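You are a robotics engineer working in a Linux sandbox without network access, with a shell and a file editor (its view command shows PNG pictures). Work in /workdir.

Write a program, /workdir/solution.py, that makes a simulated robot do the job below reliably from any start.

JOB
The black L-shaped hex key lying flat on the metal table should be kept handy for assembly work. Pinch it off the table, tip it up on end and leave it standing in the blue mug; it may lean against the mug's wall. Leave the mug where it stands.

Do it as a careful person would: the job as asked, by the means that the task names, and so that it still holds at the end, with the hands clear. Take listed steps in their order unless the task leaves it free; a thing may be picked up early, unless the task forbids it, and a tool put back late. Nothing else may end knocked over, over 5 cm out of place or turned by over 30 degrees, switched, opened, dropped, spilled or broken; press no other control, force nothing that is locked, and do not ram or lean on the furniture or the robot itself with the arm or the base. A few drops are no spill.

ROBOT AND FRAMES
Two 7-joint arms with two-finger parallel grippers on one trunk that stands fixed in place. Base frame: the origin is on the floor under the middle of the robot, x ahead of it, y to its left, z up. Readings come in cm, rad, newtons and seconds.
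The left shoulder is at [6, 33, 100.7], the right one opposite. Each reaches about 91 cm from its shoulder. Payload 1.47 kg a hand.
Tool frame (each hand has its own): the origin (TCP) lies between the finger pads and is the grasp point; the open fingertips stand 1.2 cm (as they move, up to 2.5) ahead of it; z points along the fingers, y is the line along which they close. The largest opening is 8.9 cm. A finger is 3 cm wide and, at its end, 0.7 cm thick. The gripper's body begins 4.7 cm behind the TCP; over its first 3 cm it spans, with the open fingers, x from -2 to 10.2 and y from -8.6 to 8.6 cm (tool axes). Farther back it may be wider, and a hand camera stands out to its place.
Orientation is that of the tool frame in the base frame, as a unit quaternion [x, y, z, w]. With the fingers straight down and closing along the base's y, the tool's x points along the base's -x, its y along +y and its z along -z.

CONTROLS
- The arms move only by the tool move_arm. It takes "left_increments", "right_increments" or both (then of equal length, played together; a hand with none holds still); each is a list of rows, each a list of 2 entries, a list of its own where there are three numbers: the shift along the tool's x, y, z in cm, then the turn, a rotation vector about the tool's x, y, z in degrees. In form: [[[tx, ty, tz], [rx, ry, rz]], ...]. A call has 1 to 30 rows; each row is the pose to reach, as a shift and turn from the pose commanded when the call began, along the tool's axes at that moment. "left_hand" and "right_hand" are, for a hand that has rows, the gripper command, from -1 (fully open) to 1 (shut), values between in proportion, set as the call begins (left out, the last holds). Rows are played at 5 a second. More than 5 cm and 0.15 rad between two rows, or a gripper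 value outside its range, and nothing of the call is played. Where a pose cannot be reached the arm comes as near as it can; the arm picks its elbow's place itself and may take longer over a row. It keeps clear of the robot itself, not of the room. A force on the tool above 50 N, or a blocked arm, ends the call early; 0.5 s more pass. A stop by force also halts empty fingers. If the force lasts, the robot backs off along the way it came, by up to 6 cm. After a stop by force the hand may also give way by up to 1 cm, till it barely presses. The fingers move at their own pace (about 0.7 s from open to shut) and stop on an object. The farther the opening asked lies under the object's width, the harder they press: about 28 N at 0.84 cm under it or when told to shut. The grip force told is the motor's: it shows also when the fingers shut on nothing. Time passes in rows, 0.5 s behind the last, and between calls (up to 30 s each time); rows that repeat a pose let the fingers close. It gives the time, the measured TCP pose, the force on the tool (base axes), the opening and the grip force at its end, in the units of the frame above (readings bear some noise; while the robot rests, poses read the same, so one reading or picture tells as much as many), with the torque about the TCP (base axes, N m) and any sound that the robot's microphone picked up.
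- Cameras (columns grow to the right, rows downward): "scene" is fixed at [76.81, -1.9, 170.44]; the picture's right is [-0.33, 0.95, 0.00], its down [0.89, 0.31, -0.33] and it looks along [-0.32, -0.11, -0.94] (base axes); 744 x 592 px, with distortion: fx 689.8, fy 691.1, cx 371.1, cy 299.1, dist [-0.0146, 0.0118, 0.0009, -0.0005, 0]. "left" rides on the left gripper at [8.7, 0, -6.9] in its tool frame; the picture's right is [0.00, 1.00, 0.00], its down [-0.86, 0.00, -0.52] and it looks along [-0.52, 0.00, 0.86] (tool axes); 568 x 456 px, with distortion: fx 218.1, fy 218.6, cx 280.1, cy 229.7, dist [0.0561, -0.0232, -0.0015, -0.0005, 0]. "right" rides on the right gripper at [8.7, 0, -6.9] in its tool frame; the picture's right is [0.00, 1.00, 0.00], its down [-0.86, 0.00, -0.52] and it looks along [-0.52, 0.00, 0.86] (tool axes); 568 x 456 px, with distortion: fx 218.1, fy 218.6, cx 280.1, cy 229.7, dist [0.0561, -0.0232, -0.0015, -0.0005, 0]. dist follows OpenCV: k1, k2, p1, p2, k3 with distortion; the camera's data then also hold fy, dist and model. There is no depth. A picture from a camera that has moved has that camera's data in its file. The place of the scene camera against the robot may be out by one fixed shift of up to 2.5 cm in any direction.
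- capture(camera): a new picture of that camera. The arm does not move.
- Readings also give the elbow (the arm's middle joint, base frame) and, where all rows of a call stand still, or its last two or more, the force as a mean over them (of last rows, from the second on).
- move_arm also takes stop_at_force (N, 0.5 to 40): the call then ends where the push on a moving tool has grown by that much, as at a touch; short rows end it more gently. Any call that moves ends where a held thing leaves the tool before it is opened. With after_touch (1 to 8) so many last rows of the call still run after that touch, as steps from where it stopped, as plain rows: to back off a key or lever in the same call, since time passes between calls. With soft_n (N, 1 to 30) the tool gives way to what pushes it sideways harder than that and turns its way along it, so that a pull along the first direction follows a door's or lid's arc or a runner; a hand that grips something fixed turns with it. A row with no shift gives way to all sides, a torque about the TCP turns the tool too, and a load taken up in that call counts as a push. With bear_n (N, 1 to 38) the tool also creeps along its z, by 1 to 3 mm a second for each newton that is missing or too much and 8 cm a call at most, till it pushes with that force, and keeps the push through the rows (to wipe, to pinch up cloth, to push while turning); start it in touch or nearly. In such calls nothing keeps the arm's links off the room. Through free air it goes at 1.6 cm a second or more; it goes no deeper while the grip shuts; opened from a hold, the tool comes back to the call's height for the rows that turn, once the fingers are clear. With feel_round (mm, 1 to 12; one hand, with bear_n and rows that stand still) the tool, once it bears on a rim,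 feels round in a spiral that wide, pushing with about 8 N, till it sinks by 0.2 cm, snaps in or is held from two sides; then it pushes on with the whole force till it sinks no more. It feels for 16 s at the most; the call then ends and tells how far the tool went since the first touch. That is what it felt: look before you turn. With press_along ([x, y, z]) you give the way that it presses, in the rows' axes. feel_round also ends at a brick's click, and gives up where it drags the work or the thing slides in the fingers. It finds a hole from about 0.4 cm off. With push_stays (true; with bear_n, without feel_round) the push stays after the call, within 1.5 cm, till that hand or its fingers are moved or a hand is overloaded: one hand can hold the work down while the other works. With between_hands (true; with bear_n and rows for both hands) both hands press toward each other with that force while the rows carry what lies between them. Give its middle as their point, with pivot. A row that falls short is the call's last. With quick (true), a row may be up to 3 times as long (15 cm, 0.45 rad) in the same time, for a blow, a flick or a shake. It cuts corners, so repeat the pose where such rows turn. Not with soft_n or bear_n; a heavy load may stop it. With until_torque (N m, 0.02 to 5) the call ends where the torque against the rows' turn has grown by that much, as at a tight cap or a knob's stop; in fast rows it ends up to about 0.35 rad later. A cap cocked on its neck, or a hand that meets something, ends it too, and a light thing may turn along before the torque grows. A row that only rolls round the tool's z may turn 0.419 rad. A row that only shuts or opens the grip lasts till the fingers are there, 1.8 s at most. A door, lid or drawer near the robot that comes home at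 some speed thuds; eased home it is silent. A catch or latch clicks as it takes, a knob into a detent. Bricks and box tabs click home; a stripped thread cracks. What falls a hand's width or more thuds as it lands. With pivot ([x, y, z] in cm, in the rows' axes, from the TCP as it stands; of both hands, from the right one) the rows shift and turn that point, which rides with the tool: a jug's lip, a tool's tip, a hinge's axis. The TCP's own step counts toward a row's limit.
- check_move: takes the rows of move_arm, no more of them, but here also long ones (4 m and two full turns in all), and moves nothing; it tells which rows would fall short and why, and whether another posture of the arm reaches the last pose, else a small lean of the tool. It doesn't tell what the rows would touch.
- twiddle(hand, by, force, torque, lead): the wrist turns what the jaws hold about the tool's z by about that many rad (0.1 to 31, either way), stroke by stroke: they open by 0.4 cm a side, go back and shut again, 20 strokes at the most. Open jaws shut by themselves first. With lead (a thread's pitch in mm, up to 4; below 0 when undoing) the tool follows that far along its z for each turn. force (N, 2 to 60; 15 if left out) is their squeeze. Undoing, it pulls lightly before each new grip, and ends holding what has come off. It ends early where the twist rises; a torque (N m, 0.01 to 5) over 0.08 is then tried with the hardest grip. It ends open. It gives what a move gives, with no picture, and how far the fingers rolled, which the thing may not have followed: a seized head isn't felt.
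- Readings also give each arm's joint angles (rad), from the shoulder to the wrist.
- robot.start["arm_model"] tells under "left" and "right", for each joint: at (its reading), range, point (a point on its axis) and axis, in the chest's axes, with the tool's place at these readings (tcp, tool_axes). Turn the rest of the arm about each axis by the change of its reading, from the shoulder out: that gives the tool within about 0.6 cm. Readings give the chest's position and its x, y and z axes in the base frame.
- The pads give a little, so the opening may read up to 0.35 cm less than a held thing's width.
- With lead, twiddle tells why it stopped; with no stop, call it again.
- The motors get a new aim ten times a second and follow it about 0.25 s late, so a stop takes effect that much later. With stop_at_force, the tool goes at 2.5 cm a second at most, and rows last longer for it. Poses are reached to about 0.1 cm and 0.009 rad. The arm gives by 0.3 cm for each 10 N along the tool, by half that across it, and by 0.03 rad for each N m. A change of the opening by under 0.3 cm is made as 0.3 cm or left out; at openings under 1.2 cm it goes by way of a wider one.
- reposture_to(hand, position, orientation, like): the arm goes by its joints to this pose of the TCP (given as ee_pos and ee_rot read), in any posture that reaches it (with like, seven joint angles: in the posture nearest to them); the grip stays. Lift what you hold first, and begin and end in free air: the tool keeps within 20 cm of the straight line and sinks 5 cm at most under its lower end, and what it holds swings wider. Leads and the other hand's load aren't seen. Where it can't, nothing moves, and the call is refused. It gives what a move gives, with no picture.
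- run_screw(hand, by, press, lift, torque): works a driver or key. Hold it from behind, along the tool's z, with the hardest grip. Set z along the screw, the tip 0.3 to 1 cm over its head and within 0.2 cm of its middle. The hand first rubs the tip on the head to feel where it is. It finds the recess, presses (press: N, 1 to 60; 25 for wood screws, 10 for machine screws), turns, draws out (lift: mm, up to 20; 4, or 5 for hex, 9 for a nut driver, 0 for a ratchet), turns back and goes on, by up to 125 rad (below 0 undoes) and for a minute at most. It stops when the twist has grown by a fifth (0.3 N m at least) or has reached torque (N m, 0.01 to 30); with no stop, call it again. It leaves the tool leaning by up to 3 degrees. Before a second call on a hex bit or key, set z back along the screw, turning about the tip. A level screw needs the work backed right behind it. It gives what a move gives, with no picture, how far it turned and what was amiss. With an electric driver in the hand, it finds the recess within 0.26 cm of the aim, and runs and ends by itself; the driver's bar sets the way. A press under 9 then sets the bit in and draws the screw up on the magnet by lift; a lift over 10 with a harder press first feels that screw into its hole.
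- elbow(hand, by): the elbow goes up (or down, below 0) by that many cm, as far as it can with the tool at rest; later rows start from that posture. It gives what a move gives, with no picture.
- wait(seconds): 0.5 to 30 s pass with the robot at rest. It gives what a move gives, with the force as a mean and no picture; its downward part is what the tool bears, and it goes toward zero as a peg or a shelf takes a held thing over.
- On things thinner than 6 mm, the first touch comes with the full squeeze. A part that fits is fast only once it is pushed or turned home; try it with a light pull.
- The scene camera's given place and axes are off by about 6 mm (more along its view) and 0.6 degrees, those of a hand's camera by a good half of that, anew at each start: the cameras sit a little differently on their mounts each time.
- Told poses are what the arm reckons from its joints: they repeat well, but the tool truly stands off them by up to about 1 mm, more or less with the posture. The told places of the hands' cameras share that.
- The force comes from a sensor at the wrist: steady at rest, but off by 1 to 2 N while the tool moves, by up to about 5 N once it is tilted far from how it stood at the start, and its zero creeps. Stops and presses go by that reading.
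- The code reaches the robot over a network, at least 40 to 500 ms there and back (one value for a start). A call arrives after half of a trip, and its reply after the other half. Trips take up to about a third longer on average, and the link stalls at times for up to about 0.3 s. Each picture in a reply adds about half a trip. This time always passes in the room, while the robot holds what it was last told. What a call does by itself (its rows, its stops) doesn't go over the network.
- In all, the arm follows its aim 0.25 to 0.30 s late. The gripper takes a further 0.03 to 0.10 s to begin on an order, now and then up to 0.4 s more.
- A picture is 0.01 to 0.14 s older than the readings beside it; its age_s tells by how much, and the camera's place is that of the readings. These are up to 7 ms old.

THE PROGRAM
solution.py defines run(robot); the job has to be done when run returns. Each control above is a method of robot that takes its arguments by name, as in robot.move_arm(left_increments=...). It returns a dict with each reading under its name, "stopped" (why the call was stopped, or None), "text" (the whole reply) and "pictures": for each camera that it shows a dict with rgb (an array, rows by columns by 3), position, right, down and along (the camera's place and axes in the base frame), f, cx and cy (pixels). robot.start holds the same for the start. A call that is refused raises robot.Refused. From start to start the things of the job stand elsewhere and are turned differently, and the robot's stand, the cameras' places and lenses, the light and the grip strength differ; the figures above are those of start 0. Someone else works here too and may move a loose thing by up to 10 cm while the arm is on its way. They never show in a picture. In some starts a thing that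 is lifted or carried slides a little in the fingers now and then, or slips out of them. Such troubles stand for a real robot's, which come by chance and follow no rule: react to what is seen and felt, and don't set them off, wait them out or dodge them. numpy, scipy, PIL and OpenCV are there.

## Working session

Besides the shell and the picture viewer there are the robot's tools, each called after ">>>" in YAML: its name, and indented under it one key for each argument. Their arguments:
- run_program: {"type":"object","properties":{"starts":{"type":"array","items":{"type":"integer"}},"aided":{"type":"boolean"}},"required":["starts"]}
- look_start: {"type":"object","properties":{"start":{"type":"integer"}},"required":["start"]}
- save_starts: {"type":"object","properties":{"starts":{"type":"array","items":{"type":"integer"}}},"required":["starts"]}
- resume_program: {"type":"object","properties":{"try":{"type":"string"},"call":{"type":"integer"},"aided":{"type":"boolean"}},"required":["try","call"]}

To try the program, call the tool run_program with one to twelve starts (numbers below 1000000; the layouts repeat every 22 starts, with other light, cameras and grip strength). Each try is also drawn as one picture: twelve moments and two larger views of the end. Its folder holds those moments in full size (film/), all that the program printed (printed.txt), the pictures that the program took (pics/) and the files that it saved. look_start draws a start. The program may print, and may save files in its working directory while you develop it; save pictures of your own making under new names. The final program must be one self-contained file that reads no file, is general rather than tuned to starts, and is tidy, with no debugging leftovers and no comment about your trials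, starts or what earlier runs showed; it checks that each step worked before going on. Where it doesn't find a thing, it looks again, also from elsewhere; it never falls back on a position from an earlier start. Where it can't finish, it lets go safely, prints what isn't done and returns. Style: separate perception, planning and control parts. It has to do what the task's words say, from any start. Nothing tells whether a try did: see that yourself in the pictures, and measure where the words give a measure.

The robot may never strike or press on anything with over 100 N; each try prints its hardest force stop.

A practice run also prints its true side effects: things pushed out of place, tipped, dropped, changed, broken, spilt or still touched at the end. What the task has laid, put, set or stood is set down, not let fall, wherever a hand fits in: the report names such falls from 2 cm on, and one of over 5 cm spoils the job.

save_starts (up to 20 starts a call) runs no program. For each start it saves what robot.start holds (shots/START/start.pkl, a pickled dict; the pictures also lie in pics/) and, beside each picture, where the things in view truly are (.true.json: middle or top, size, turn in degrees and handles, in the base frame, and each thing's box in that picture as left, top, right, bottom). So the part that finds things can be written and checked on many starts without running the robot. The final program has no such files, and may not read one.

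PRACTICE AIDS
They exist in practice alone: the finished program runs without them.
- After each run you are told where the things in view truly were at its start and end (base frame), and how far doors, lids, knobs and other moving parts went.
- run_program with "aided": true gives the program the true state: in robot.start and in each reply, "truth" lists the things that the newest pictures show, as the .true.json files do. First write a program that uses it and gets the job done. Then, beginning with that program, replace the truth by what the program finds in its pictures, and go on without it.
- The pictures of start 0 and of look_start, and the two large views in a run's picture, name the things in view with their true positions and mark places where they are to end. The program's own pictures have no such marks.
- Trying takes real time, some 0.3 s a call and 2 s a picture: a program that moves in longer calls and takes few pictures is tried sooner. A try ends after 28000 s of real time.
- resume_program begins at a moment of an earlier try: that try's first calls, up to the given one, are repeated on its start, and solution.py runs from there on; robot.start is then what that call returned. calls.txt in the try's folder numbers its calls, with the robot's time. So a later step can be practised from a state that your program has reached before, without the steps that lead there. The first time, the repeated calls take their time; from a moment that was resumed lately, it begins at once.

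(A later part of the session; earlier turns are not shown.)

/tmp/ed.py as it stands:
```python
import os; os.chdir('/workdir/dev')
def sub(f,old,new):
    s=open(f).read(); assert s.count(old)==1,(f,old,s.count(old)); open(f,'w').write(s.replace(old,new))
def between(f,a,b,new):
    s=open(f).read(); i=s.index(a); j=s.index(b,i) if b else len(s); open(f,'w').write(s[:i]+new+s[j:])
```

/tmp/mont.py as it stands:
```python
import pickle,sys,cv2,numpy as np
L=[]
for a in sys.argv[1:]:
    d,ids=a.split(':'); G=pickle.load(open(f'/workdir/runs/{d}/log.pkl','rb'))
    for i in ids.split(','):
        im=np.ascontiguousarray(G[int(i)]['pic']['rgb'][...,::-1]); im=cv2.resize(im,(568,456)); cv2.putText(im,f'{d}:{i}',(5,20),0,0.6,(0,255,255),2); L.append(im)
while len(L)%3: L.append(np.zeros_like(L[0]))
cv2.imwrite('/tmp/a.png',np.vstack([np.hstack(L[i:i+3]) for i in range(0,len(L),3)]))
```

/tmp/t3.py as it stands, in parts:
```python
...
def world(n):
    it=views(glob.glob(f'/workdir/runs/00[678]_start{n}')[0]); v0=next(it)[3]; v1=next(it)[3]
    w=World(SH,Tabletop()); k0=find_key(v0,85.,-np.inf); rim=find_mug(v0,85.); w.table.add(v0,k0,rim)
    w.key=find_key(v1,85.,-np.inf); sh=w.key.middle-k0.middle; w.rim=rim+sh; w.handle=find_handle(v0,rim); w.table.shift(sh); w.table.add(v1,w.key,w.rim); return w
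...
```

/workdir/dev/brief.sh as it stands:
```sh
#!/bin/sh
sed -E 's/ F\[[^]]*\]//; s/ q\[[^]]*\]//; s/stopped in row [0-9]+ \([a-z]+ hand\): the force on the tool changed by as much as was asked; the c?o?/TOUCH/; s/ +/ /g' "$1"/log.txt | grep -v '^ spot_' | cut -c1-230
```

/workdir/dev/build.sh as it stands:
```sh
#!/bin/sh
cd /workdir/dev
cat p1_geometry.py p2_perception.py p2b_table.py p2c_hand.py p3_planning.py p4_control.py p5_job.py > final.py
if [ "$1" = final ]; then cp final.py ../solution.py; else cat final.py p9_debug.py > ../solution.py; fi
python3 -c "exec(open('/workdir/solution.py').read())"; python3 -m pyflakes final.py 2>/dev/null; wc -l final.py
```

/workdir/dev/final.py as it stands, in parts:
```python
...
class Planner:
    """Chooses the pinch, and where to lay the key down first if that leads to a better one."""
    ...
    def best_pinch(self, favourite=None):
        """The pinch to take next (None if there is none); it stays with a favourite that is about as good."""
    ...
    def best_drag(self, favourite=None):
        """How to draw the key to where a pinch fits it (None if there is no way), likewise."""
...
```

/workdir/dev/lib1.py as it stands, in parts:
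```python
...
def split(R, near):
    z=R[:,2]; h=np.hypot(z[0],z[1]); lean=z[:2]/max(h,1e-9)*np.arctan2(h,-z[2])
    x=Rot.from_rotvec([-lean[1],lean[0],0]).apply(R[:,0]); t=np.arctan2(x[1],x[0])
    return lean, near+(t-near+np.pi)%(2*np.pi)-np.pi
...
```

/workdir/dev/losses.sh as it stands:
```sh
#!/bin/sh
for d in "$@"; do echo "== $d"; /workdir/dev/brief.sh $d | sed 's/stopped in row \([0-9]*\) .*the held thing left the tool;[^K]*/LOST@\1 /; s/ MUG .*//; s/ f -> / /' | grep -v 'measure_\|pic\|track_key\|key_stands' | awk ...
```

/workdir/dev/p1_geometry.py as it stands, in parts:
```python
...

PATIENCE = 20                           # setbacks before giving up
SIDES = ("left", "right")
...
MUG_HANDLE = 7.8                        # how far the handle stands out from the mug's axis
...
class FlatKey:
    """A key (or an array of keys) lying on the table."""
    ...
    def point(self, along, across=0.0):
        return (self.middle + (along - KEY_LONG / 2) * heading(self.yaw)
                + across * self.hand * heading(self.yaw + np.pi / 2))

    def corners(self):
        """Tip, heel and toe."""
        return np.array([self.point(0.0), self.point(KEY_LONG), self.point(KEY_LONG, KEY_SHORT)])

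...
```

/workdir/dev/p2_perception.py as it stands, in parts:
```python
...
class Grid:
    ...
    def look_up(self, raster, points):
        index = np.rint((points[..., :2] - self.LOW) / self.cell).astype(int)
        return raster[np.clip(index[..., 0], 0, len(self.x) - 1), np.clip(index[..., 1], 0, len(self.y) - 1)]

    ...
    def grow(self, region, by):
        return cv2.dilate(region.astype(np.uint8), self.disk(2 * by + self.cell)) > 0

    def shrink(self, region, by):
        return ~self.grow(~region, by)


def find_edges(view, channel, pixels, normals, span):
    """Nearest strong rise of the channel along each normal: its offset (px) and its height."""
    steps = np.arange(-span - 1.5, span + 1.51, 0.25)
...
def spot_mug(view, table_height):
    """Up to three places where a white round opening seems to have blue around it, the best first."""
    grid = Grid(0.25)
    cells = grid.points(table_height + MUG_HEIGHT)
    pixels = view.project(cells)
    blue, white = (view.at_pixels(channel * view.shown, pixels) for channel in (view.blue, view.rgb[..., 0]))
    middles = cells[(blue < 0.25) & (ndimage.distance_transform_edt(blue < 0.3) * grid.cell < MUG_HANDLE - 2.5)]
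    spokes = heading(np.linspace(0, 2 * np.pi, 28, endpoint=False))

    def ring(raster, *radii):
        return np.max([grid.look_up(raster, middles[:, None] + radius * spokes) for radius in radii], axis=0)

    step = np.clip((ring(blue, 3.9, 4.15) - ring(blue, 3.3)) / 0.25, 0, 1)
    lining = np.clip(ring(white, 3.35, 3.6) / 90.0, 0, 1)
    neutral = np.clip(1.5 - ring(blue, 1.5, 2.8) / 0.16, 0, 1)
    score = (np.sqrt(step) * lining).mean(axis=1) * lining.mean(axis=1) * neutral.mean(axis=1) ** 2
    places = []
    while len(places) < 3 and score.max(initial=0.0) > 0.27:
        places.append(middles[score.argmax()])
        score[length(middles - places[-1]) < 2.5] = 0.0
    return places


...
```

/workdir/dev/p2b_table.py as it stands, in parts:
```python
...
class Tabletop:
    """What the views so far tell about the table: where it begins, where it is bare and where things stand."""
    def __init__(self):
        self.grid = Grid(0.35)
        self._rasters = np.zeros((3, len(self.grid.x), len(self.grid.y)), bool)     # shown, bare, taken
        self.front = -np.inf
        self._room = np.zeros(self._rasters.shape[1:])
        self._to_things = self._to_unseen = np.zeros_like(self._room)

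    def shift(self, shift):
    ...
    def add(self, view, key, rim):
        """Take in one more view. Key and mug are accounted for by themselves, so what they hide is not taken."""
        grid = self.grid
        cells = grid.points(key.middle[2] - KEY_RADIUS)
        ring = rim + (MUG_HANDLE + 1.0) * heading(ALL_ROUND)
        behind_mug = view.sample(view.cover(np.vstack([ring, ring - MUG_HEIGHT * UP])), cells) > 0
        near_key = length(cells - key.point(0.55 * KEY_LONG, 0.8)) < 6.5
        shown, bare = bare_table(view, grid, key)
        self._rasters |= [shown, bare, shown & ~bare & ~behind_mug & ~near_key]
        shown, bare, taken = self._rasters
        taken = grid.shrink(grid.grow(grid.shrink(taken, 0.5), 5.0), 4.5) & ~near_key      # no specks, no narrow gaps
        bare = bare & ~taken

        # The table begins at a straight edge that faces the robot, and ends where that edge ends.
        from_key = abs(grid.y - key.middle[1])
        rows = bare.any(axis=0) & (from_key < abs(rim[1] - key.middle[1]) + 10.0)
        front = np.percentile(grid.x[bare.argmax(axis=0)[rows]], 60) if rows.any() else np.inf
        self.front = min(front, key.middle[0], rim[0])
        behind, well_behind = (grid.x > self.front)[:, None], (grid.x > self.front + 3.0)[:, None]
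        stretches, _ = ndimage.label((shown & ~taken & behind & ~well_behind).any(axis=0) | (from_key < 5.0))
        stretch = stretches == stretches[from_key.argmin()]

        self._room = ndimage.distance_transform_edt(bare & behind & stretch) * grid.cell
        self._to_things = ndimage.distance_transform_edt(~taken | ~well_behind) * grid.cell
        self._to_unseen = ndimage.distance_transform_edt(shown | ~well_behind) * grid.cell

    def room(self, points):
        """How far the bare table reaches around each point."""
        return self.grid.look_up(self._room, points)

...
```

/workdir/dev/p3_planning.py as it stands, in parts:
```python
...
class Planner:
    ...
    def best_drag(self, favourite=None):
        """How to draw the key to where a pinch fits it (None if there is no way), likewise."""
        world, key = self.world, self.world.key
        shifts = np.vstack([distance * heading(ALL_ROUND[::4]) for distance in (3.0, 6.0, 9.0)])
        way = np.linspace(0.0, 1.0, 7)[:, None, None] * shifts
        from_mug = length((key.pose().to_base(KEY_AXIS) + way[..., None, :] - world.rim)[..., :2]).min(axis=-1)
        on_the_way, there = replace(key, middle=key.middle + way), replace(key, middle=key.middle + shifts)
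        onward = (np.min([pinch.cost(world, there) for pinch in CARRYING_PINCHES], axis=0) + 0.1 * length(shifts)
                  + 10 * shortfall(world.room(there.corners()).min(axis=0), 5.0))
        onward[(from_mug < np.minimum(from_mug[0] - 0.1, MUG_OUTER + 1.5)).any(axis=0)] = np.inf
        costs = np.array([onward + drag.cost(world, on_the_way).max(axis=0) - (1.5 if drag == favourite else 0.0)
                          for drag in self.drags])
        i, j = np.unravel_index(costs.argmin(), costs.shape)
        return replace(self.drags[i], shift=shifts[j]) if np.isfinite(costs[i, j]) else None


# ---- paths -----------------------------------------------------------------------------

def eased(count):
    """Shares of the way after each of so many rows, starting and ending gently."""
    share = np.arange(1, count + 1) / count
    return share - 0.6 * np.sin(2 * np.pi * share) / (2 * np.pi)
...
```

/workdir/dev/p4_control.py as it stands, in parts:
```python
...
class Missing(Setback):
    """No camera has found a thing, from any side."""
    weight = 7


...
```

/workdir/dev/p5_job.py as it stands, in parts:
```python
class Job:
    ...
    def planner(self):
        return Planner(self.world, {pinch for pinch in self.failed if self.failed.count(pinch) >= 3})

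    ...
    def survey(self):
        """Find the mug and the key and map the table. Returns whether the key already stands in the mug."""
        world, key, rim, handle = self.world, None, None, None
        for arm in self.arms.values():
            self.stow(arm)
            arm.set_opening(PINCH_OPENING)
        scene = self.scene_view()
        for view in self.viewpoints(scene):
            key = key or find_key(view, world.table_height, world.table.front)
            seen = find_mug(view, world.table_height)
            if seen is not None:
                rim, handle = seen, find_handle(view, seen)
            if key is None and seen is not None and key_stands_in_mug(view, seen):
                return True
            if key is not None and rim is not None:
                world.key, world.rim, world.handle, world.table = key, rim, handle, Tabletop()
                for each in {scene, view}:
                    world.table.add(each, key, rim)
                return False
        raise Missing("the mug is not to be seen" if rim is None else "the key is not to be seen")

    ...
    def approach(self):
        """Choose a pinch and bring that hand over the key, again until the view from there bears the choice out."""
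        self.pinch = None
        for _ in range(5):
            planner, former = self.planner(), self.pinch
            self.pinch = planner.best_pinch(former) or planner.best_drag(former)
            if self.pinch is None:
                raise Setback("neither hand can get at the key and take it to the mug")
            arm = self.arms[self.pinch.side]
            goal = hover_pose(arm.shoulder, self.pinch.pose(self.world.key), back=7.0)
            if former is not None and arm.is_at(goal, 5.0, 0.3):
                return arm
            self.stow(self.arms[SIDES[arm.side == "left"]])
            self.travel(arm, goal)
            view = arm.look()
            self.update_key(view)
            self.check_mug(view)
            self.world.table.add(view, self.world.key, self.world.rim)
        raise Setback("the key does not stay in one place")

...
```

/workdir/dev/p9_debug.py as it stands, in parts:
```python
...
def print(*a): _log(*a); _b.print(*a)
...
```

```bash
cd /workdir; dev/losses.sh runs/011_* | cut -c1-150; dev/brief.sh runs/011_start13 | grep -v 'move\|repo\|measure_mug\|camera_shift\|pic ' | cut -c1-120
```

```text
== runs/011_start11
left(5.3,0.0,f0,p35) pinch_key
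   73 move l n4 [85. ,34.4,87.9] w0.71 KEY [85.4, 35.8, 85.3] y-25.0 t0 z[85.0, 85.6]
   75 move l n6 [85. ,34.4,91.2] w0.00 LOST@6 KEY [85.4, 36.2, 85.3] y-25.0 t0 z[85.0, 85.6]
     then KEY [85.4, 36.2, 85.3] y-25.0 t0 z[85.0, 85.6]
left(5.3,0.0,f0,p35) pinch_key
   116 move l n4 [85.1,34.8,87.9] w0.71 KEY [85.4, 36.2, 85.3] y-25.0 t0 z[85.0, 85.6]
   118 move l n6 [85.1,34.8,91.5] w0.00 LOST@6 KEY [85.2, 36.5, 85.3] y-20.0 t0 z[85.0, 85.6]
     then KEY [85.2, 36.5, 85.3] y-20.0 t0 z[85.0, 85.6]
right(1.6,0.0,f0,p45) pinch_key
   216 move r n4 [74.3,10.5,87.7] w0.71 KEY [76.9, 13.7, 85.3] y30.0 t0 z[85.0, 85.6]
   218 move r n6 [74.3,10.5,91.2] w0.00 LOST@6 KEY [76.3, 13.2, 85.3] y30.0 t0 z[85.0, 85.6]
     then KEY [76.3, 13.2, 85.3] y30.0 t0 z[85.0, 85.6]
right(1.6,0.0,f0,p45) tip_up
   > tip_up
   268 move r n18 [73.7, 8.8,91.5] w0.00 LOST@5 KEY [73.4, 17.7, 85.3] y14.0 t0 z[85.0, 85.6]
     then KEY [73.4, 17.7, 85.3] y14.0 t0 z[85.0, 85.6]
== runs/011_start12
== runs/011_start13
right(1.1,0.0,f0,p45) tip_up
   > tip_up
   151 move r n19 [76. , 7.1,91.9] w0.00 LOST@8 KEY [80.2, 15.2, 85.3] y9.0 t0 z[85.0, 85.6]
     then KEY [80.2, 15.2, 85.3] y9.0 t0 z[85.0, 85.6]
right(1.6,0.0,f0,p45) pinch_key
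   194 move r n4 [76.5,13.2,87.8] w0.72 KEY [80.2, 15.2, 85.3] y8.0 t0 z[85.0, 85.6]
   196 move r n6 [76.5,13.2,91.3] w0.00 LOST@6 KEY [79.9, 15.1, 85.3] y9.0 t0 z[85.0, 85.6]
     then KEY [79.9, 15.1, 85.3] y9.0 t0 z[85.0, 85.6]
right(1.6,0.0,f0,p45) bring_to_mug
   > bring_to_mug
   255 move r n17 [ 65.9,-45. ,106.9] w0.00 LOST@13 KEY [76.2, -35.3, 85.6] y-92.0 t157 z[84.3, 87.0]
     then KEY [75.3, -35.0, 85.3] y-94.0 t180 z[85.0, 85.6]
right(2.1,0.0,f0,p45) bring_to_mug
   > bring_to_mug
   351 move r n16 [ 67.8,-38.4,106.3] w0.00 LOST@10 KEY [88.1, -39.8, 85.8] y127.0 t175 z[85.0, 86.5]
     then KEY [88.1, -39.8, 85.7] y127.0 t176 z[85.0, 86.3]
right(2.1,0.0,f0,p45) pinch_key
   613 move r n4 [ 67.5,-25.8, 87.8] w0.72 KEY [69.0, -22.3, 85.3] y90.0 t180 z[85.0, 85.6]
   615 move r n6 [ 67.5,-25.8, 91.3] w0.00 LOST@6 KEY [68.8, -22.9, 85.3] y90.0 t180 z[85.0, 85.6]
     then KEY [68.8, -22.9, 85.3] y90.0 t180 z[85.0, 85.6]
right(2.1,0.0,f0,p40) pinch_key
   657 move r n4 [ 67.2,-26.1, 87.9] w0.72 KEY [68.8, -22.9, 85.3] y89.0 t180 z[85.0, 85.6]
   658 move r n6 [ 67.3,-26.1, 90.4] w0.00 LOST@5 KEY [68.7, -23.0, 85.3] y89.0 t180 z[85.0, 85.6]
     then KEY [68.7, -23.0, 85.3] y89.0 t180 z[85.0, 85.6]
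== runs/011_start15
left(6.3,0.0,f180,p35) pinch_key
   46 move l n4 [71.2,17.4,87.9] w0.76 KEY [73.2, 16.4, 85.3] y-165.0 t0 z[85.0, 85.6]
   48 move l n6 [71.2,17.4,91.4] w0.00 LOST@6 KEY [74.5, 14.1, 85.3] y-150.0 t0 z[85.0, 85.6]
     then KEY [74.5, 14.1, 85.3] y-150.0 t0 z[85.0, 85.6]
left(9.2,2.1,f90,p40) pinch_key
   90 move l n4 [70.8,11.8,87.9] w0.68 KEY [74.5, 14.1, 85.3] y-150.0 t0 z[85.0, 85.6]
   91 move l n6 [70.8,11.8,91.4] w0.00 LOST@6 KEY [75.7, 12.8, 85.3] y-143.0 t0 z[85.0, 85.6]
     then KEY [75.7, 12.8, 85.3] y-143.0 t0 z[85.0, 85.6]
left(9.2,2.1,f90,p40) pinch_key
   131 move l n4 [72.2, 9.9,87.9] w0.68 KEY [75.6, 12.7, 85.3] y-143.0 t0 z[85.0, 85.6]
   133 move l n6 [72.3,10. ,91.4] w0.00 LOST@6 KEY [77.2, 11.1, 85.3] y-134.0 t0 z[85.0, 85.6]
     then KEY [77.2, 11.1, 85.3] y-134.0 t0 z[85.0, 85.6]
left(9.2,2.1,f90,p40) lay_down
   > lay_down
   182 move l n16 [74.2, 6. ,91.5] w0.00 LOST@9 KEY [78.2, 9.5, 85.3] y-110.0 t0 z[85.0, 85.6]
     then KEY [78.2, 9.5, 85.3] y-110.0 t0 z[85.0, 85.6]
== runs/011_start20
right(1.6,0.0,f0,p45) tip_up
   > tip_up
   43 move r n14 [ 70.6,-19. , 95. ] w0.00 LOST@13 KEY [68.8, -19.1, 85.3] y76.0 t0 z[85.0, 85.6]
     then KEY [68.8, -19.1, 85.3] y76.0 t0 z[85.0, 85.6]
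== runs/011_start4
== runs/011_start8
left(1.6,0.0,f0,p45) tip_up
   > tip_up
   80 move l n15 [71.9,34.2,92. ] w0.00 LOST@7 KEY [72.2, 39.1, 85.3] y64.0 t0 z[85.0, 85.6]
     then KEY [72.2, 39.1, 85.3] y64.0 t0 z[85.0, 85.6]
left(1.6,0.0,f0,p45) pinch_key
   126 move l n4 [71.8,34.9,87.8] w0.70 KEY [72.2, 39.1, 85.3] y65.0 t0 z[85.0, 85.6]
   127 move l n6 [71.8,34.9,91. ] w0.00 LOST@6 KEY [71.5, 39.3, 85.3] y63.0 t0 z[85.0, 85.6]
     then KEY [71.5, 39.3, 85.3] y63.0 t0 z[85.0, 85.6]
== runs/011_start9
right(6.3,0.0,f180,p35) lay_down
   > lay_down
   45 move r n18 [62.5,10.6,91.5] w0.00 LOST@18 KEY [68.0, 13.7, 85.3] y-32.0 t180 z[85.0, 85.6]
     then KEY [68.0, 13.7, 85.3] y-32.0 t180 z[85.0, 85.6]
 > survey
 measure_key key([79.3, 6.4,85.3],-74,1) 1.0
 > approach
 best_pinch left(5.3,0.0,f0,p45)
 measure_key key([78.3, 6.3,85.3],-75,1) 1.0
 best_pinch left(5.3,0.0,f0,p45)
 > pinch_key
 measure_key key([78.4, 6.4,85.3],-75,1) 1.0
 track_key key([78.4, 6.4,85.3],-75,1)
 lower 0.03
 > lay_down
 lower 0.22
 > approach
 best_pinch right(1.6,0.0,f0,p45)
 measure_key key([77.3, 7.5,85.3],15,1) 1.0
 best_pinch right(1.6,0.0,f0,p45)
 > pinch_key
 measure_key key([75.5, 7.5,85.3],5,1) 0.22
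 track_key None
Setback: the key is not under the fingers.
 > survey
 measure_key key([84.1,12.1,85.3],16,1) 1.0
 > approach
 best_pinch right(1.1,0.0,f0,p45)
 measure_key key([83.9,12.1,85.3],16,1) 1.0
 best_pinch right(1.1,0.0,f0,p45)
 > pinch_key
 measure_key key([84. ,12.1,85.3],16,1) 0.99
 track_key key([84. ,12.1,85.3],16,1)
 lower -0.06
 > tip_up
 measure_held_key pose([-2.08 -0.04 1.57] x[0.71 0.01 0.71] y[ 0.02 -1. -0.01])
Setback: the key is not in the fingers.
 > survey
 measure_key key([80.2,13.7,85.3],9,1) 1.0
 > approach
 best_pinch right(1.6,0.0,f0,p45)
 measure_key key([80.2,13.7,85.3],8,1) 1.0
 best_pinch right(1.6,0.0,f0,p45)
 > pinch_key
 measure_key key([80.2,13.7,85.3],8,1) 1.0
 track_key key([80.2,13.7,85.3],8,1)
 lower -0.04
Setback: the key is not in the fingers.
 > survey
 measure_key key([80. ,13.5,85.3],10,1) 1.0
 > approach
 best_pinch right(1.6,0.0,f0,p45)
 measure_key key([79.8,13.6,85.3],9,1) 1.0
 best_pinch right(1.6,0.0,f0,p45)
 > pinch_key
 measure_key key([79.9,13.6,85.3],9,1) 1.0
 track_key key([79.9,13.6,85.3],9,1)
 lower -0.07
 > tip_up
 measure_held_key pose([-2.38 -0.06 1.24] x[0.7 0.02 0.72] y[ 0.02 -1. 0. ])
 measure_held_key pose([-2.34 -0.16 1.26] x[0.69 0.01 0.72] y[ 0.08 -1. -0.06])
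 > stand_in_mug
 > bring_to_mug
Setback: the key is not in the fingers.
 > survey
 measure_key key([ 77.3,-35.2, 85.3],-93,-1) 1.0
 > approach
 best_pinch right(9.2,2.1,f-90,p30)
 measure_key key([ 76.7,-35. , 85.3],-94,-1) 1.0
 best_pinch right(9.2,2.1,f-90,p30)
 > pinch_key
 measure_key key([ 76.8,-34.9, 85.3],-94,-1) 0.99
 track_key key([ 76.8,-34.9, 85.3],-94,-1)
 lower -0.04
 > lay_down
 lower -0.07
 > approach
 best_pinch right(2.1,0.0,f0,p45)
 measure_key key([ 74.9,-27.4, 85.3],-60,-1) 1.0
 best_pinch right(2.1,0.0,f0,p45)
 > pinch_key
 measure_key key([ 74.9,-27.5, 85.3],-60,-1) 1.0
 track_key key([ 74.9,-27.5, 85.3],-60,-1)
 lower -0.06
 > tip_up
 measure_held_key pose([-2.75 0.01 0.86] x[0.7 0.01 0.72] y[ 0.01 1. -0.02])
 measure_held_key pose([-2.74 -0.04 0.79] x[0.68 0.01 0.73] y[-0. 1. -0.])
 > stand_in_mug
 > bring_to_mug
Setback: the key is not in the fingers.
 > survey
 measure_key key([ 87.5,-41.1, 85.3],127,-1) 1.0
 > approach
 best_pinch None
 best_drag right(0.8,0.0,f150,p40)[0.5,3. ,0. ]
 measure_key key([ 96.9,-59.1, 85.3],-145,-1) 0.34
 measure_key key([ 86.9,-40.8, 85.3],127,-1) 0.94
 track_key key([ 86.9,-40.8, 85.3],127,-1)
 best_pinch None
 best_drag right(0.8,0.0,f150,p40)[0.5,3. ,0. ]
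 > drag_key
 measure_key key([ 86.9,-40.8, 85.3],127,-1) 0.93
 track_key key([ 86.9,-40.8, 85.3],127,-1)
 lower 0.04
 > approach
 best_pinch None
 best_drag right(7.8,0.0,f120,p40)[ 2.3,-1.9, 0. ]
 measure_key key([ 87.8,-38.1, 85.3],128,-1) 0.94
 best_pinch None
 best_drag right(7.8,0.0,f120,p40)[2.3,1.9,0. ]
 > drag_key
 measure_key key([ 87.7,-38.1, 85.3],126,-1) 0.89
 track_key key([ 87.7,-38.1, 85.3],126,-1)
 lower 0.06
 > approach
 best_pinch None
 best_drag right(7.8,0.0,f120,p40)[-6.,-0., 0.]
 measure_key key([ 89.6,-36.2, 85.3],122,-1) 0.98
 best_pinch None
 best_drag right(7.8,0.0,f120,p40)[-9.,-0., 0.]
 > drag_key
 measure_key key([ 89.6,-36.2, 85.3],120,-1) 0.8
 track_key key([ 89.6,-36.2, 85.3],120,-1)
 lower 0.02
 > approach
 best_pinch None
 best_drag right(0.8,0.0,f150,p40)[-8.5, 3.1, 0. ]
 measure_key key([ 89.3,-36. , 85.3],122,-1) 0.93
 best_pinch None
 best_drag right(7.8,0.0,f120,p40)[-2.8,-1. , 0. ]
 measure_key key([ 89.2,-36. , 85.3],122,-1) 0.99
 best_pinch None
 best_drag right(7.8,0.0,f120,p40)[-2.8,-1. , 0. ]
 > drag_key
 measure_key key([ 89.2,-36.1, 85.3],120,-1) 0.82
 track_key key([ 89.2,-36.1, 85.3],120,-1)
 lower -0.0
 > approach
 best_pinch None
 best_drag right(7.8,0.0,f120,p40)[-9.,-0., 0.]
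 measure_key key([ 89.1,-35.8, 85.3],122,-1) 0.96
 best_pinch None
 best_drag right(7.8,0.0,f120,p40)[-9.,-0., 0.]
 > drag_key
 measure_key key([ 89.1,-36. , 85.3],121,-1) 0.88
 track_key key([ 89.1,-36. , 85.3],121,-1)
 lower 0.02
Setback: the key does not get within reach of the mug.
 > survey
 measure_key key([ 80.5,-36. , 85.3],123,-1) 1.0
 > approach
 best_pinch right(6.3,0.0,f180,p35)
 measure_key key([ 80. ,-35.8, 85.3],122,-1) 1.0
 best_pinch right(6.3,0.0,f180,p35)
 > pinch_key
 measure_key key([ 80. ,-35.7, 85.3],122,-1) 1.0
 track_key key([ 80. ,-35.7, 85.3],122,-1)
 lower -0.06
 > lay_down
 lower -0.05
 > approach
 best_pinch right(2.1,0.0,f0,p45)
 measure_key key([ 67.5,-22.6, 85.3],90,-1) 0.99
 best_pinch right(2.1,0.0,f0,p45)
 > pinch_key
 measure_key key([ 67.5,-22.6, 85.3],90,-1) 0.99
 track_key key([ 67.5,-22.6, 85.3],90,-1)
 lower -0.07
Setback: the key is not in the fingers.
 > survey
 measure_key key([ 67.7,-23.4, 85.3],90,-1) 1.0
 > approach
 best_pinch right(2.1,0.0,f0,p40)
 measure_key key([ 67.3,-23.2, 85.3],90,-1) 1.0
 best_pinch right(2.1,0.0,f0,p40)
 > pinch_key
 measure_key key([ 67.3,-23.1, 85.3],89,-1) 0.99
 track_key key([ 67.3,-23.1, 85.3],89,-1)
 lower -0.05
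Setback: the key is not in the fingers.
 > survey
 measure_key key([ 67.6,-23.5, 85.3],90,-1) 1.0
 > approach
 best_pinch right(2.1,0.0,f0,p40)
 measure_key key([ 67.2,-23.2, 85.3],89,-1) 1.0
 best_pinch right(2.1,0.0,f0,p40)
 > pinch_key
 measure_key key([ 67.3,-23.2, 85.3],89,-1) 1.0
 track_key key([ 67.3,-23.2, 85.3],89,-1)
 lower -0.05
 > tip_up
 measure_held_key pose([-2.93 -0.02 0.93] x[0.76 0. 0.66] y[ 0.01 1. -0.02])
 measure_held_key pose([-2.79 -0.06 0.91] x[0.72 0. 0.7 ] y[-0.04 1. 0.04])
 > stand_in_mug
 > bring_to_mug
 measure_held_key pose([-2.78 -0.02 0.9 ] x[0.71 0.01 0.7 ] y[-0.13 0.99 0.11])
 lower -0.05
 key_stands_in_mug True
The hex key stands in the mug.
 > clear_hands
```

```bash
cd /workdir; grep -A18 '> drag_key' runs/011_start13/log.txt | sed -E 's/ q\[[^]]*\]//; s/stopped in row [0-9]+ \([a-z]+ hand\): the force on the tool changed by as much as was asked; the c?o?/TOUCH/; s/ +/ /g; s/ MUG.*//' | grep -A3 'pic \|lower' | grep -v 'measure\|track\|^--' | cut -c1-150
```

```text
 pic 37 right KEY [88.1, -39.8, 85.7] y127.0 t176 z[85.0, 86.3]
 lower 0.04
 391 move r n6 f -> [ 89.3,-40.7, 88.5] w0.00 F[0.7,0. ,3.9] KEY [88.8, -36.9, 85.4] y126.0 t171 z[84.5, 86.3]
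 392 move r n5 f -> [ 89.3,-40.7, 90.2] w0.00 F[0.4,0.9,0.4] KEY [88.7, -36.9, 85.7] y127.0 t176 z[85.0, 86.3]
 394 move r n4 f -> [ 89.3,-40.7, 90.2] w2.40 F[0.4,0.8,0.4] KEY [88.7, -36.9, 85.7] y127.0 t176 z[85.0, 86.3]
 pic 40 right KEY [88.7, -36.9, 85.7] y127.0 t176 z[85.0, 86.3]
 lower 0.06
 421 move r n6 f -> [ 87.6,-33.7, 88.5] w0.00 F[-0.8, 0. , 3.8] KEY [90.8, -35.2, 85.6] y121.0 t175 z[84.9, 86.3]
 422 move r n5 f -> [ 87.6,-33.7, 90.1] w0.00 F[0.4,0.7,0.5] KEY [90.7, -35.2, 85.7] y121.0 t175 z[84.9, 86.4]
 424 move r n4 f -> [ 87.6,-33.7, 90.1] w2.40 F[0.3,0.7,0.6] KEY [90.7, -35.2, 85.7] y121.0 t175 z[84.9, 86.4]
 pic 43 right KEY [90.7, -35.2, 85.7] y121.0 t175 z[84.9, 86.4]
 lower 0.02
 452 move r n19 f -> [ 78.7,-33.5, 87.8] w0.00 F[3.2,0.2,4. ] KEY [90.4, -35.1, 85.6] y121.0 t176 z[85.0, 86.3]
 453 move r n5 f -> [ 78.5,-33.5, 89.4] w0.00 F[0.4,0.7,0.2] KEY [90.4, -35.1, 85.6] y121.0 t176 z[85.0, 86.3]
 455 move r n4 f -> [ 78.5,-33.5, 89.4] w2.40 F[0.6,0.7,0.1] KEY [90.4, -35.1, 85.6] y121.0 t176 z[85.0, 86.3]
 pic 47 right KEY [90.4, -35.1, 85.6] y121.0 t176 z[85.0, 86.3]
 lower -0.0
 487 move r n7 f -> [ 84.4,-34.3, 87.8] w0.00 F[2.4,1.3,3.3] KEY [90.2, -34.9, 85.6] y121.0 t176 z[85.0, 86.3]
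 488 move r n5 f -> [ 84.3,-34.4, 89.4] w0.00 F[0.4,0.6,0. ] KEY [90.2, -34.9, 85.6] y121.0 t176 z[85.0, 86.3]
 490 move r n4 f -> [ 84.3,-34.4, 89.4] w2.40 F[0.5,0.6,0. ] KEY [90.2, -34.9, 85.6] y121.0 t176 z[85.0, 86.3]
 pic 50 right KEY [90.2, -34.9, 85.6] y121.0 t176 z[85.0, 86.3]
 lower 0.02
 518 move r n19 f -> [ 78.1,-33.2, 88.4] w0.00 F[1.4,0.4,3.3] KEY [81.3, -34.9, 85.3] y122.0 t180 z[85.0, 85.6]
 520 move r n5 f -> [ 78. ,-33.2, 90.1] w0.00 F[0.5,0.9,0. ] KEY [81.1, -34.8, 85.3] y122.0 t180 z[85.0, 85.6]
 521 move r n4 f -> [ 78. ,-33.2, 90.1] w2.40 F[0.5,0.9,0. ] KEY [81.1, -34.8, 85.3] y122.0 t180 z[85.0, 85.6]
```

```bash
cd /workdir; python3 /tmp/mont.py 011_start13:34,35,37,40,43,50
```

```text
(no output)
```

View /tmp/a.png

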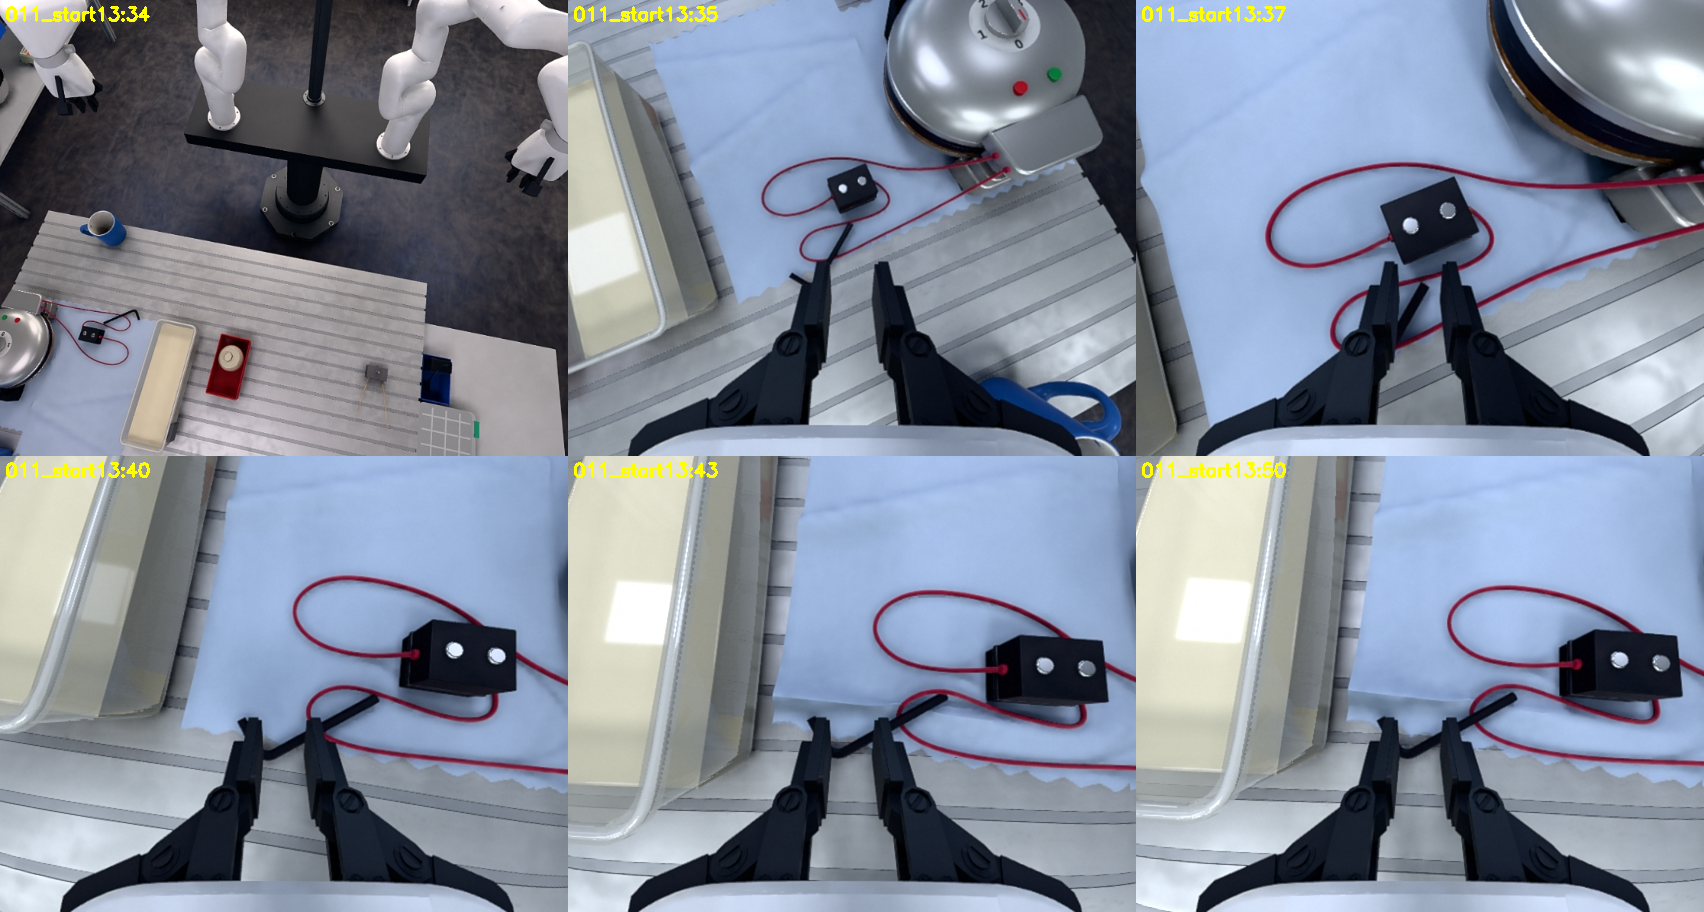

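```bash
cd /workdir; cat > /tmp/e7.py <<'EOF'
exec(open('/tmp/ed.py').read())
sub('p2b_table.py','''        self._room = np.zeros(self._rasters.shape[1:])
        self._to_things = self._to_unseen = np.zeros_like(self._room)
''','''        self._room = self._to_unseen = np.zeros(self._rasters.shape[1:])
        self._to_things = np.full_like(self._room, np.inf)
''')
sub('p2b_table.py','''        self._room = ndimage.distance_transform_edt(bare & behind & stretch) * grid.cell
        self._to_things = ndimage.distance_transform_edt(~taken | ~well_behind) * grid.cell
        self._to_unseen = ndimage.distance_transform_edt(shown | ~well_behind) * grid.cell

    def room(self, points):
        """How far the bare table reaches around each point."""
''','''        usable = bare & behind & stretch
        self._room = grid.distance_to(~usable) - grid.distance_to(usable)
        self._to_things = grid.distance_to(taken & well_behind)
        self._to_unseen = grid.distance_to(~shown & well_behind)

    def among_things(self, key):
        """Whether the key lies where something else was seen, so that what surrounds it may not be the table."""
        return self.grid.look_up(self._to_things, key.corners()).min() < 1.0

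    def room(self, points):
        """How far the bare table reaches around each point; below zero where the point is off it."""
''')
sub('p2_perception.py','''        return ~self.grow(~region, by)
''','''        return ~self.grow(~region, by)

    def distance_to(self, region):
        return ndimage.distance_transform_edt(~region) * self.cell if region.any() else np.full(region.shape, 999.0)
''')
sub('p2_perception.py','(ndimage.distance_transform_edt(blue < 0.3) * grid.cell < MUG_HANDLE - 2.5)','(grid.distance_to(blue >= 0.3) < MUG_HANDLE - 2.5)')
sub('p5_job.py','''                world.key, world.rim, world.handle, world.table = key, rim, handle, Tabletop()
                for each in {scene, view}:
                    world.table.add(each, key, rim)
''','''                world.key, world.rim, world.handle = key, rim, handle
                if not world.table.among_things(key):
                    world.table = Tabletop()
                    for each in {scene, view}:
                        world.table.add(each, key, rim)
''')
sub('p5_job.py','''            self.world.table.add(view, self.world.key, self.world.rim)
''','''            if not self.world.table.among_things(self.world.key):
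                self.world.table.add(view, self.world.key, self.world.rim)
''')
sub('p1_geometry.py','PATIENCE = 20 ','PATIENCE = 30 ')
sub('p4_control.py','weight = 7','weight = 10')
EOF
python3 /tmp/e7.py; dev/build.sh; python3 /tmp/t3.py 0 22 | cut -c1-250; cat > /tmp/t17.py <<'EOF'
src=open('/tmp/t3.py').read().split("if __name__")[0]; exec(src)
w=world(13)
for m,y in (((86.9,-40.8),127),((89.6,-36.2),122),((88,-20),30),((86,-3),0)):
    w.key=FlatKey(np.array([*m,85.32]),np.radians(y),-1); P=Planner(w); print(m,w.table.among_things(w.key),P.best_pinch(),P.best_drag())
EOF
python3 /tmp/t17.py
```

```text
1420 final.py
0 r(1.6,f0,p45) sl8.2 cl18/8 up[67.  1.] d30 rm11 [n29 r11 h4 m8.1 c4.5] [n19 r7 h12 m1.5 c8.8] c0.9 sl17.2
1 l(6.3,f180,p25) sl9.6 cl22/4 ->[70. 28.] y75 rm9 [n50 r10 h6 m17.7 c2.0]| l(1.1,f0,p35) sl8.4 cl16/8 up[73. 11.] d16 rm11 [n29 r10 h4 m11.3 c7.5] [n14 r5 h14 m2.1 c7.6] c5.3 sl2.9
2 r(1.6,f0,p45) sl23.1 cl4/10 up[ 67. -11.] d16 rm11 [n31 r11 h4 m3.7 c9.0] [n14 r4 h15 m2.1 c8.0] c1.1 sl11.5
3 r(1.6,f0,p45) sl13.9 cl10/8 up[ 69. -35.] d15 rm12 [n25 r12 h4 m8.5 c7.5] [n14 r4 h15 m2.1 c9.4] c0.8 sl11.5
4 r(9.2,f-90,p40) sl13.6 cl7/12 ->[72.  2.] y75 rm7 [n28 r9 h4 m7.4 c4.2]| r(2.1,f0,p40) sl7.9 cl3/9 up[75. -3.] d18 rm10 [n27 r10 h4 m4.4 c6.1] [n14 r5 h14 m2.1 c9.2] c1.9 sl8.2
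5 l(6.3,f180,p35) sl20.1 cl38/17 ->[68. 15.] y75 rm12 [n44 r12 h4 m39.7 c5.1]| r(1.6,f0,p45) sl9.1 cl22/9 up[ 67. -25.] d19 rm11 [n26 r11 h4 m7.8 c6.6] [n15 r5 h14 m2.1 c11.8] c1.0 sl20.0
6 l(1.6,f0,p45) sl20.6 cl23/11 up[67.  3.] d18 rm11 [n35 r14 h4 m8.2 c10.9] [n14 r6 h14 m2.1 c12.7] c1.1 sl4.0
7 r(1.6,f0,p45) sl30.4 cl18/16 up[ 69. -23.] d19 rm12 [n31 r10 h4 m8.0 c6.6] [n15 r5 h14 m2.1 c8.5] c1.2 sl10.3
8 l(1.6,f0,p35) sl5.9 cl1/3 up[71. 25.] d15 rm10 [n26 r10 h4 m2.6 c2.4] [n14 r3 h15 m2.1 c9.7] c2.1 sl4.0
9 l(6.3,f180,p35) sl24.5 cl22/8 ->[65. 22.] y60 rm7 [n47 r6 h4 m22.3 c2.2]| l(1.6,f0,p45) sl15.9 cl16/3 up[67. -1.] d16 rm10 [n26 r8 h4 m9.2 c3.4] [n14 r4 h14 m2.1 c7.6] c0.9 sl3.4
10 l(6.3,f180,p35) sl23.8 cl38/8 ->[68. 22.] y75 rm11 [n20 r10 h4 m30.8 c4.3]| r(1.6,f0,p45) sl5.3 cl17/9 up[67. -7.] d14 rm11 [n28 r11 h4 m7.5 c8.8] [n14 r3 h15 m2.1 c7.1] c1.1 sl8.2
11 l(5.3,f0,p35) sl9.8 cl40/4 ->[78. 10.] y30 rm12 [n9 r10 h4 m22.0 c3.8]| r(1.6,f0,p45) sl8.0 cl21/13 up[77. -9.] d18 rm11 [n34 r12 h4 m7.9 c7.5] [n14 r5 h14 m2.1 c8.7] c1.7 sl4.4
12 l(1.1,f0,p35) sl2.4 cl10/4 up[75. -5.] d15 rm11 [n35 r11 h4 m5.9 c4.2] [n14 r4 h15 m2.1 c9.5] c5.0 sl3.1
13 l(5.3,f0,p45) sl3.6 cl49/7 ->[78.  8.] y15 rm12 [n32 r11 h4 m44.6 c4.4]| r(1.6,f0,p45) sl8.6 cl38/10 up[ 73. -25.] d28 rm12 [n37 r11 h4 m8.2 c4.1] [n18 r7 h13 m1.5 c9.1] c1.2 sl12.7
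14 r(1.6,f0,p45) sl2.6 cl28/5 up[ 77. -23.] d16 rm12 [n30 r9 h4 m8.5 c3.9] [n14 r4 h15 m2.1 c11.5] c1.2 sl8.0
15 l(9.2,f90,p30) sl11.6 cl12/4 ->[75. 32.] y-45 rm9 [n36 r8 h5 m13.5 c1.3]| l(1.6,f0,p45) sl16.0 cl34/2 up[77. 29.] d38 rm10 [n36 r11 h4 m23.3 c2.7] [n22 r4 h17 m2.1 c2.0] c2.5 sl4.4
16 r(9.2,f90,p40) sl5.0 cl9/6 ->[75. -8.] y-30 rm14 [n35 r13 h4 m5.2 c3.1]| r(1.6,f0,p45) sl9.9 cl15/9 up[71. -9.] d21 rm10 [n33 r13 h4 m6.6 c8.1] [n15 r6 h14 m2.1 c6.5] c1.0 sl6.8
17 l(9.2,f-90,p30) sl6.6 cl28/12 ->[78. 15.] y45 rm12 [n32 r11 h4 m29.7 c6.0]| r(1.6,f0,p45) sl4.9 cl21/10 up[77. -9.] d15 rm11 [n31 r11 h4 m7.8 c8.1] [n14 r3 h15 m2.1 c11.6] c1.2 sl5.4
18 l(6.3,f180,p25) sl21.5 cl7/10 ->[65. 35.] y60 rm10 [n19 r10 h4 m7.5 c5.2]| l(1.6,f0,p45) sl21.2 cl5/11 up[65. 25.] d15 rm10 [n26 r11 h4 m6.4 c7.1] [n14 r3 h15 m2.1 c10.3] c0.9 sl14.3
19 l(1.6,f0,p45) sl11.9 cl11/10 up[71. 27.] d22 rm10 [n28 r10 h4 m6.6 c9.6] [n15 r6 h13 m2.1 c11.4] c0.8 sl6.0
20 r(1.6,f0,p45) sl18.4 cl3/7 up[ 71. -17.] d15 rm10 [n28 r9 h4 m3.1 c7.1] [n14 r3 h15 m2.1 c4.9] c0.9 sl8.3
21 r(1.6,f0,p45) sl20.2 cl13/15 up[73. -7.] d15 rm10 [n31 r9 h4 m7.9 c8.7] [n14 r3 h15 m2.1 c7.8] c1.2 sl4.2
(86.9, -40.8) True Pinch(side='right', along=9.17, across=2.1, facing=1.5707963267948966, pitch=np.float64(0.6981317007977318)) Drag(side='right', along=7.8, across=0.0, facing=np.float64(2.6179938779914944), pitch=np.float64(0.9599310885968813), shift=array([-9., -0.,  0.]))
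(89.6, -36.2) True Pinch(side='right', along=9.17, across=2.1, facing=1.5707963267948966, pitch=np.float64(0.8726646259971648)) Drag(side='right', along=7.8, across=0.0, facing=np.float64(2.0943951023931953), pitch=np.float64(0.9599310885968813), shift=array([-9., -0.,  0.]))
(88, -20) True Pinch(side='right', along=1.1, across=0.0, facing=0.0, pitch=np.float64(0.7853981633974483)) Drag(side='right', along=0.8, across=0.0, facing=np.float64(0.0), pitch=np.float64(0.9599310885968813), shift=array([-8.,  3.,  0.]))
(86, -3) True Pinch(side='right', along=1.1, across=0.0, facing=0.0, pitch=np.float64(0.7853981633974483)) Drag(side='left', along=0.8, across=0.0, facing=np.float64(0.5235987755982988), pitch=np.float64(0.9599310885968813), shift=array([-4.,  8.,  0.]))
```

```bash
cd /workdir; cat > /tmp/e8.py <<'EOF'
exec(open('/tmp/ed.py').read())
sub('p3_planning.py','''        return replace(self.drags[i], shift=shifts[j]) if np.isfinite(costs[i, j]) else None
''','''        return replace(self.drags[i], shift=shifts[j]) if np.isfinite(costs[i, j]) else None

    def next_step(self, favourite=None):
        """A pinch if one fits; but a key among other things is first drawn out, lest the fingers catch them too."""
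        if self.world.table.among_things(self.world.key):
            return self.best_drag(favourite) or self.best_pinch(favourite)
        return self.best_pinch(favourite) or self.best_drag(favourite)
''')
sub('p5_job.py','''            planner, former = self.planner(), self.pinch
            self.pinch = planner.best_pinch(former) or planner.best_drag(former)
''','''            former, self.pinch = self.pinch, self.planner().next_step(self.pinch)
''')
EOF
python3 /tmp/e8.py; dev/build.sh; for d in runs/00[89]_* runs/01*; do echo $d $(grep -c 'key_stands_in_mug False' $d/log.txt) $(grep ' lower' $d/log.txt | tail -1) $(grep -A1 ' lower' $d/log.txt | tail -1 | sed 's/.*KEY/KEY/; s/MUG.*//')  '->' $(grep KEY $d/log.txt | tail -1 | sed 's/.*KEY/KEY/'); done
```

```text
1425 final.py
runs/008_start12 0 lower -0.08 KEY [74.3, -21.3, 90.4] y162.0 t83 z[85.5, 95.4] -> KEY [74.3, -21.3, 90.4] y162.0 t83 z[85.5, 95.4] MUG [73.3, -20.0]
runs/008_start13 0 lower 0.12 KEY [63.6, -50.6, 90.0] y-118.0 t116 z[85.5, 94.5] -> KEY [63.6, -50.6, 90.0] y-118.0 t116 z[85.5, 94.5]
runs/008_start14 0 lower -0.11 KEY [76.3, -39.3, 90.2] y-140.0 t73 z[85.3, 95.2] -> KEY [76.3, -39.3, 90.2] y-140.0 t73 z[85.3, 95.2] MUG [75.4, -38.9]
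runs/008_start15 2 lower 0.12 KEY [75.8, -9.0, 90.3] y-100.0 t105 z[85.4, 95.2] -> KEY [75.6, -8.8, 90.2] y-92.0 t108 z[85.5, 95.0] MUG [75.4, -9.6]
runs/008_start16 0 lower -0.03 KEY [77.1, -29.3, 90.4] y169.0 t82 z[85.3, 95.4] -> KEY [77.1, -29.3, 90.4] y169.0 t82 z[85.3, 95.4] MUG [76.9, -28.8]
runs/008_start17 0 lower -0.18 KEY [77.8, -24.6, 90.2] y-149.0 t70 z[85.3, 95.0] -> KEY [77.8, -24.6, 90.2] y-149.0 t70 z[85.3, 95.0] MUG [77.1, -24.3]
runs/008_start18 0 lower -0.11 KEY [64.8, 9.6, 90.3] y-173.0 t75 z[85.4, 95.2] -> KEY [64.8, 9.6, 90.3] y-173.0 t75 z[85.4, 95.2]
runs/008_start19 0 lower 0.03 KEY [69.9, 4.3, 90.3] y-176.0 t74 z[85.4, 95.2] -> KEY [69.9, 4.3, 90.3] y-176.0 t74 z[85.4, 95.2] MUG [68.7, 4.8]
runs/008_start20 48 lower -0.04 KEY [66.2, -11.6, 85.3] y60.0 t0 z[85.0, 85.6] -> KEY [62.4, -10.5, 84.0] y142.0 t107 z[82.1, 85.8] MUG [74.3, -31.3]
runs/008_start21 0 lower -0.13 KEY [78.9, -20.7, 90.1] y-166.0 t67 z[85.5, 94.6] -> KEY [78.9, -20.7, 90.1] y-166.0 t67 z[85.5, 94.6] MUG [77.7, -20.5]
runs/009_start1 0 lower -0.12 KEY [88.3, 2.4, 90.5] y-147.0 t85 z[85.5, 95.5] -> KEY [88.3, 2.4, 90.5] y-147.0 t85 z[85.5, 95.5] MUG [87.0, 2.5]
runs/009_start11 0 lower -0.11 KEY [85.8, -26.0, 90.5] y-158.0 t85 z[85.5, 95.4] -> KEY [85.8, -26.0, 90.5] y-158.0 t85 z[85.5, 95.4] MUG [84.4, -25.7]
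runs/009_start13 18 lower -0.05 KEY [74.9, 8.9, 85.3] y0.0 t0 z[85.0, 85.6] -> KEY [-13.5, 28.6, 0.3] y-18.0 t0 z[0.0, 0.6] MUG [63.8, -51.5]
runs/009_start15 0 lower -0.05 KEY [76.8, -10.1, 90.4] y-174.0 t83 z[85.5, 95.4] -> KEY [76.8, -10.1, 90.4] y-174.0 t83 z[85.5, 95.4] MUG [75.4, -9.6]
runs/009_start20 0 lower -0.04 KEY [74.4, -31.7, 90.4] y134.0 t91 z[85.3, 95.5] -> KEY [74.4, -31.7, 90.4] y134.0 t91 z[85.3, 95.5] MUG [74.3, -31.3]
runs/009_start4 0 lower -1.06 KEY [73.5, -20.8, 90.4] y161.0 t83 z[85.3, 95.4] -> KEY [73.5, -20.8, 90.4] y161.0 t83 z[85.3, 95.4] MUG [73.4, -20.6]
runs/009_start8 2 lower -0.04 KEY [77.5, 10.0, 90.5] y175.0 t89 z[85.5, 95.5] -> KEY [77.5, 10.0, 90.5] y175.0 t89 z[85.5, 95.5] MUG [76.7, 10.9]
runs/009_start9 0 lower -0.14 KEY [63.1, -17.7, 90.3] y107.0 t74 z[85.5, 95.1] -> KEY [63.1, -17.7, 90.3] y107.0 t74 z[85.5, 95.1] MUG [63.4, -16.5]
runs/010_start18 0 lower -0.18 KEY [63.4, 9.4, 90.2] y113.0 t70 z[85.4, 95.0] -> KEY [63.4, 9.4, 90.2] y113.0 t70 z[85.4, 95.0] MUG [63.7, 10.3]
runs/010_start2 0 lower 0.1 KEY [71.1, -27.6, 90.3] y138.0 t75 z[85.5, 95.2] -> KEY [71.1, -27.6, 90.3] y138.0 t75 z[85.5, 95.2] MUG [70.5, -26.4]
runs/011_start11 0 lower -0.13 KEY [84.7, -25.7, 90.4] y-138.0 t86 z[85.3, 95.5] -> KEY [84.7, -25.7, 90.4] y-138.0 t86 z[85.3, 95.5] MUG [84.4, -25.7]
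runs/011_start12 0 lower 0.0 KEY [74.1, -19.7, 90.4] y-93.0 t101 z[85.4, 95.4] -> KEY [72.9, -19.3, 90.1] y-56.0 t114 z[85.5, 94.6] MUG [73.3, -20.0]
runs/011_start13 0 lower -0.05 KEY [64.5, -51.5, 90.3] y112.0 t101 z[85.3, 95.3] -> KEY [64.5, -51.5, 90.3] y112.0 t101 z[85.3, 95.3]
runs/011_start15 0 lower -0.23 KEY [76.4, -9.5, 90.5] y-116.0 t94 z[85.4, 95.5] -> KEY [76.4, -9.5, 90.5] y-116.0 t94 z[85.4, 95.5] MUG [75.4, -9.6]
runs/011_start20 0 lower -0.08 KEY [74.8, -30.4, 89.8] y-174.0 t122 z[85.5, 94.0] -> KEY [74.8, -30.4, 89.8] y-174.0 t122 z[85.5, 94.0] MUG [74.3, -31.3]
runs/011_start4 0 lower -0.28 KEY [73.3, -21.4, 89.7] y131.0 t56 z[85.5, 93.8] -> KEY [73.3, -21.4, 89.7] y131.0 t56 z[85.5, 93.8] MUG [73.4, -20.6]
runs/011_start8 6 lower -0.17 KEY [76.9, 9.7, 90.3] y126.0 t75 z[85.4, 95.2] -> KEY [76.9, 9.7, 90.3] y126.0 t75 z[85.4, 95.2] MUG [76.7, 10.9]
runs/011_start9 0 lower 0.17 KEY [64.4, -16.8, 90.2] y143.0 t110 z[85.5, 94.9] -> KEY [64.4, -16.8, 90.2] y143.0 t110 z[85.5, 94.9] MUG [63.4, -16.5]
```

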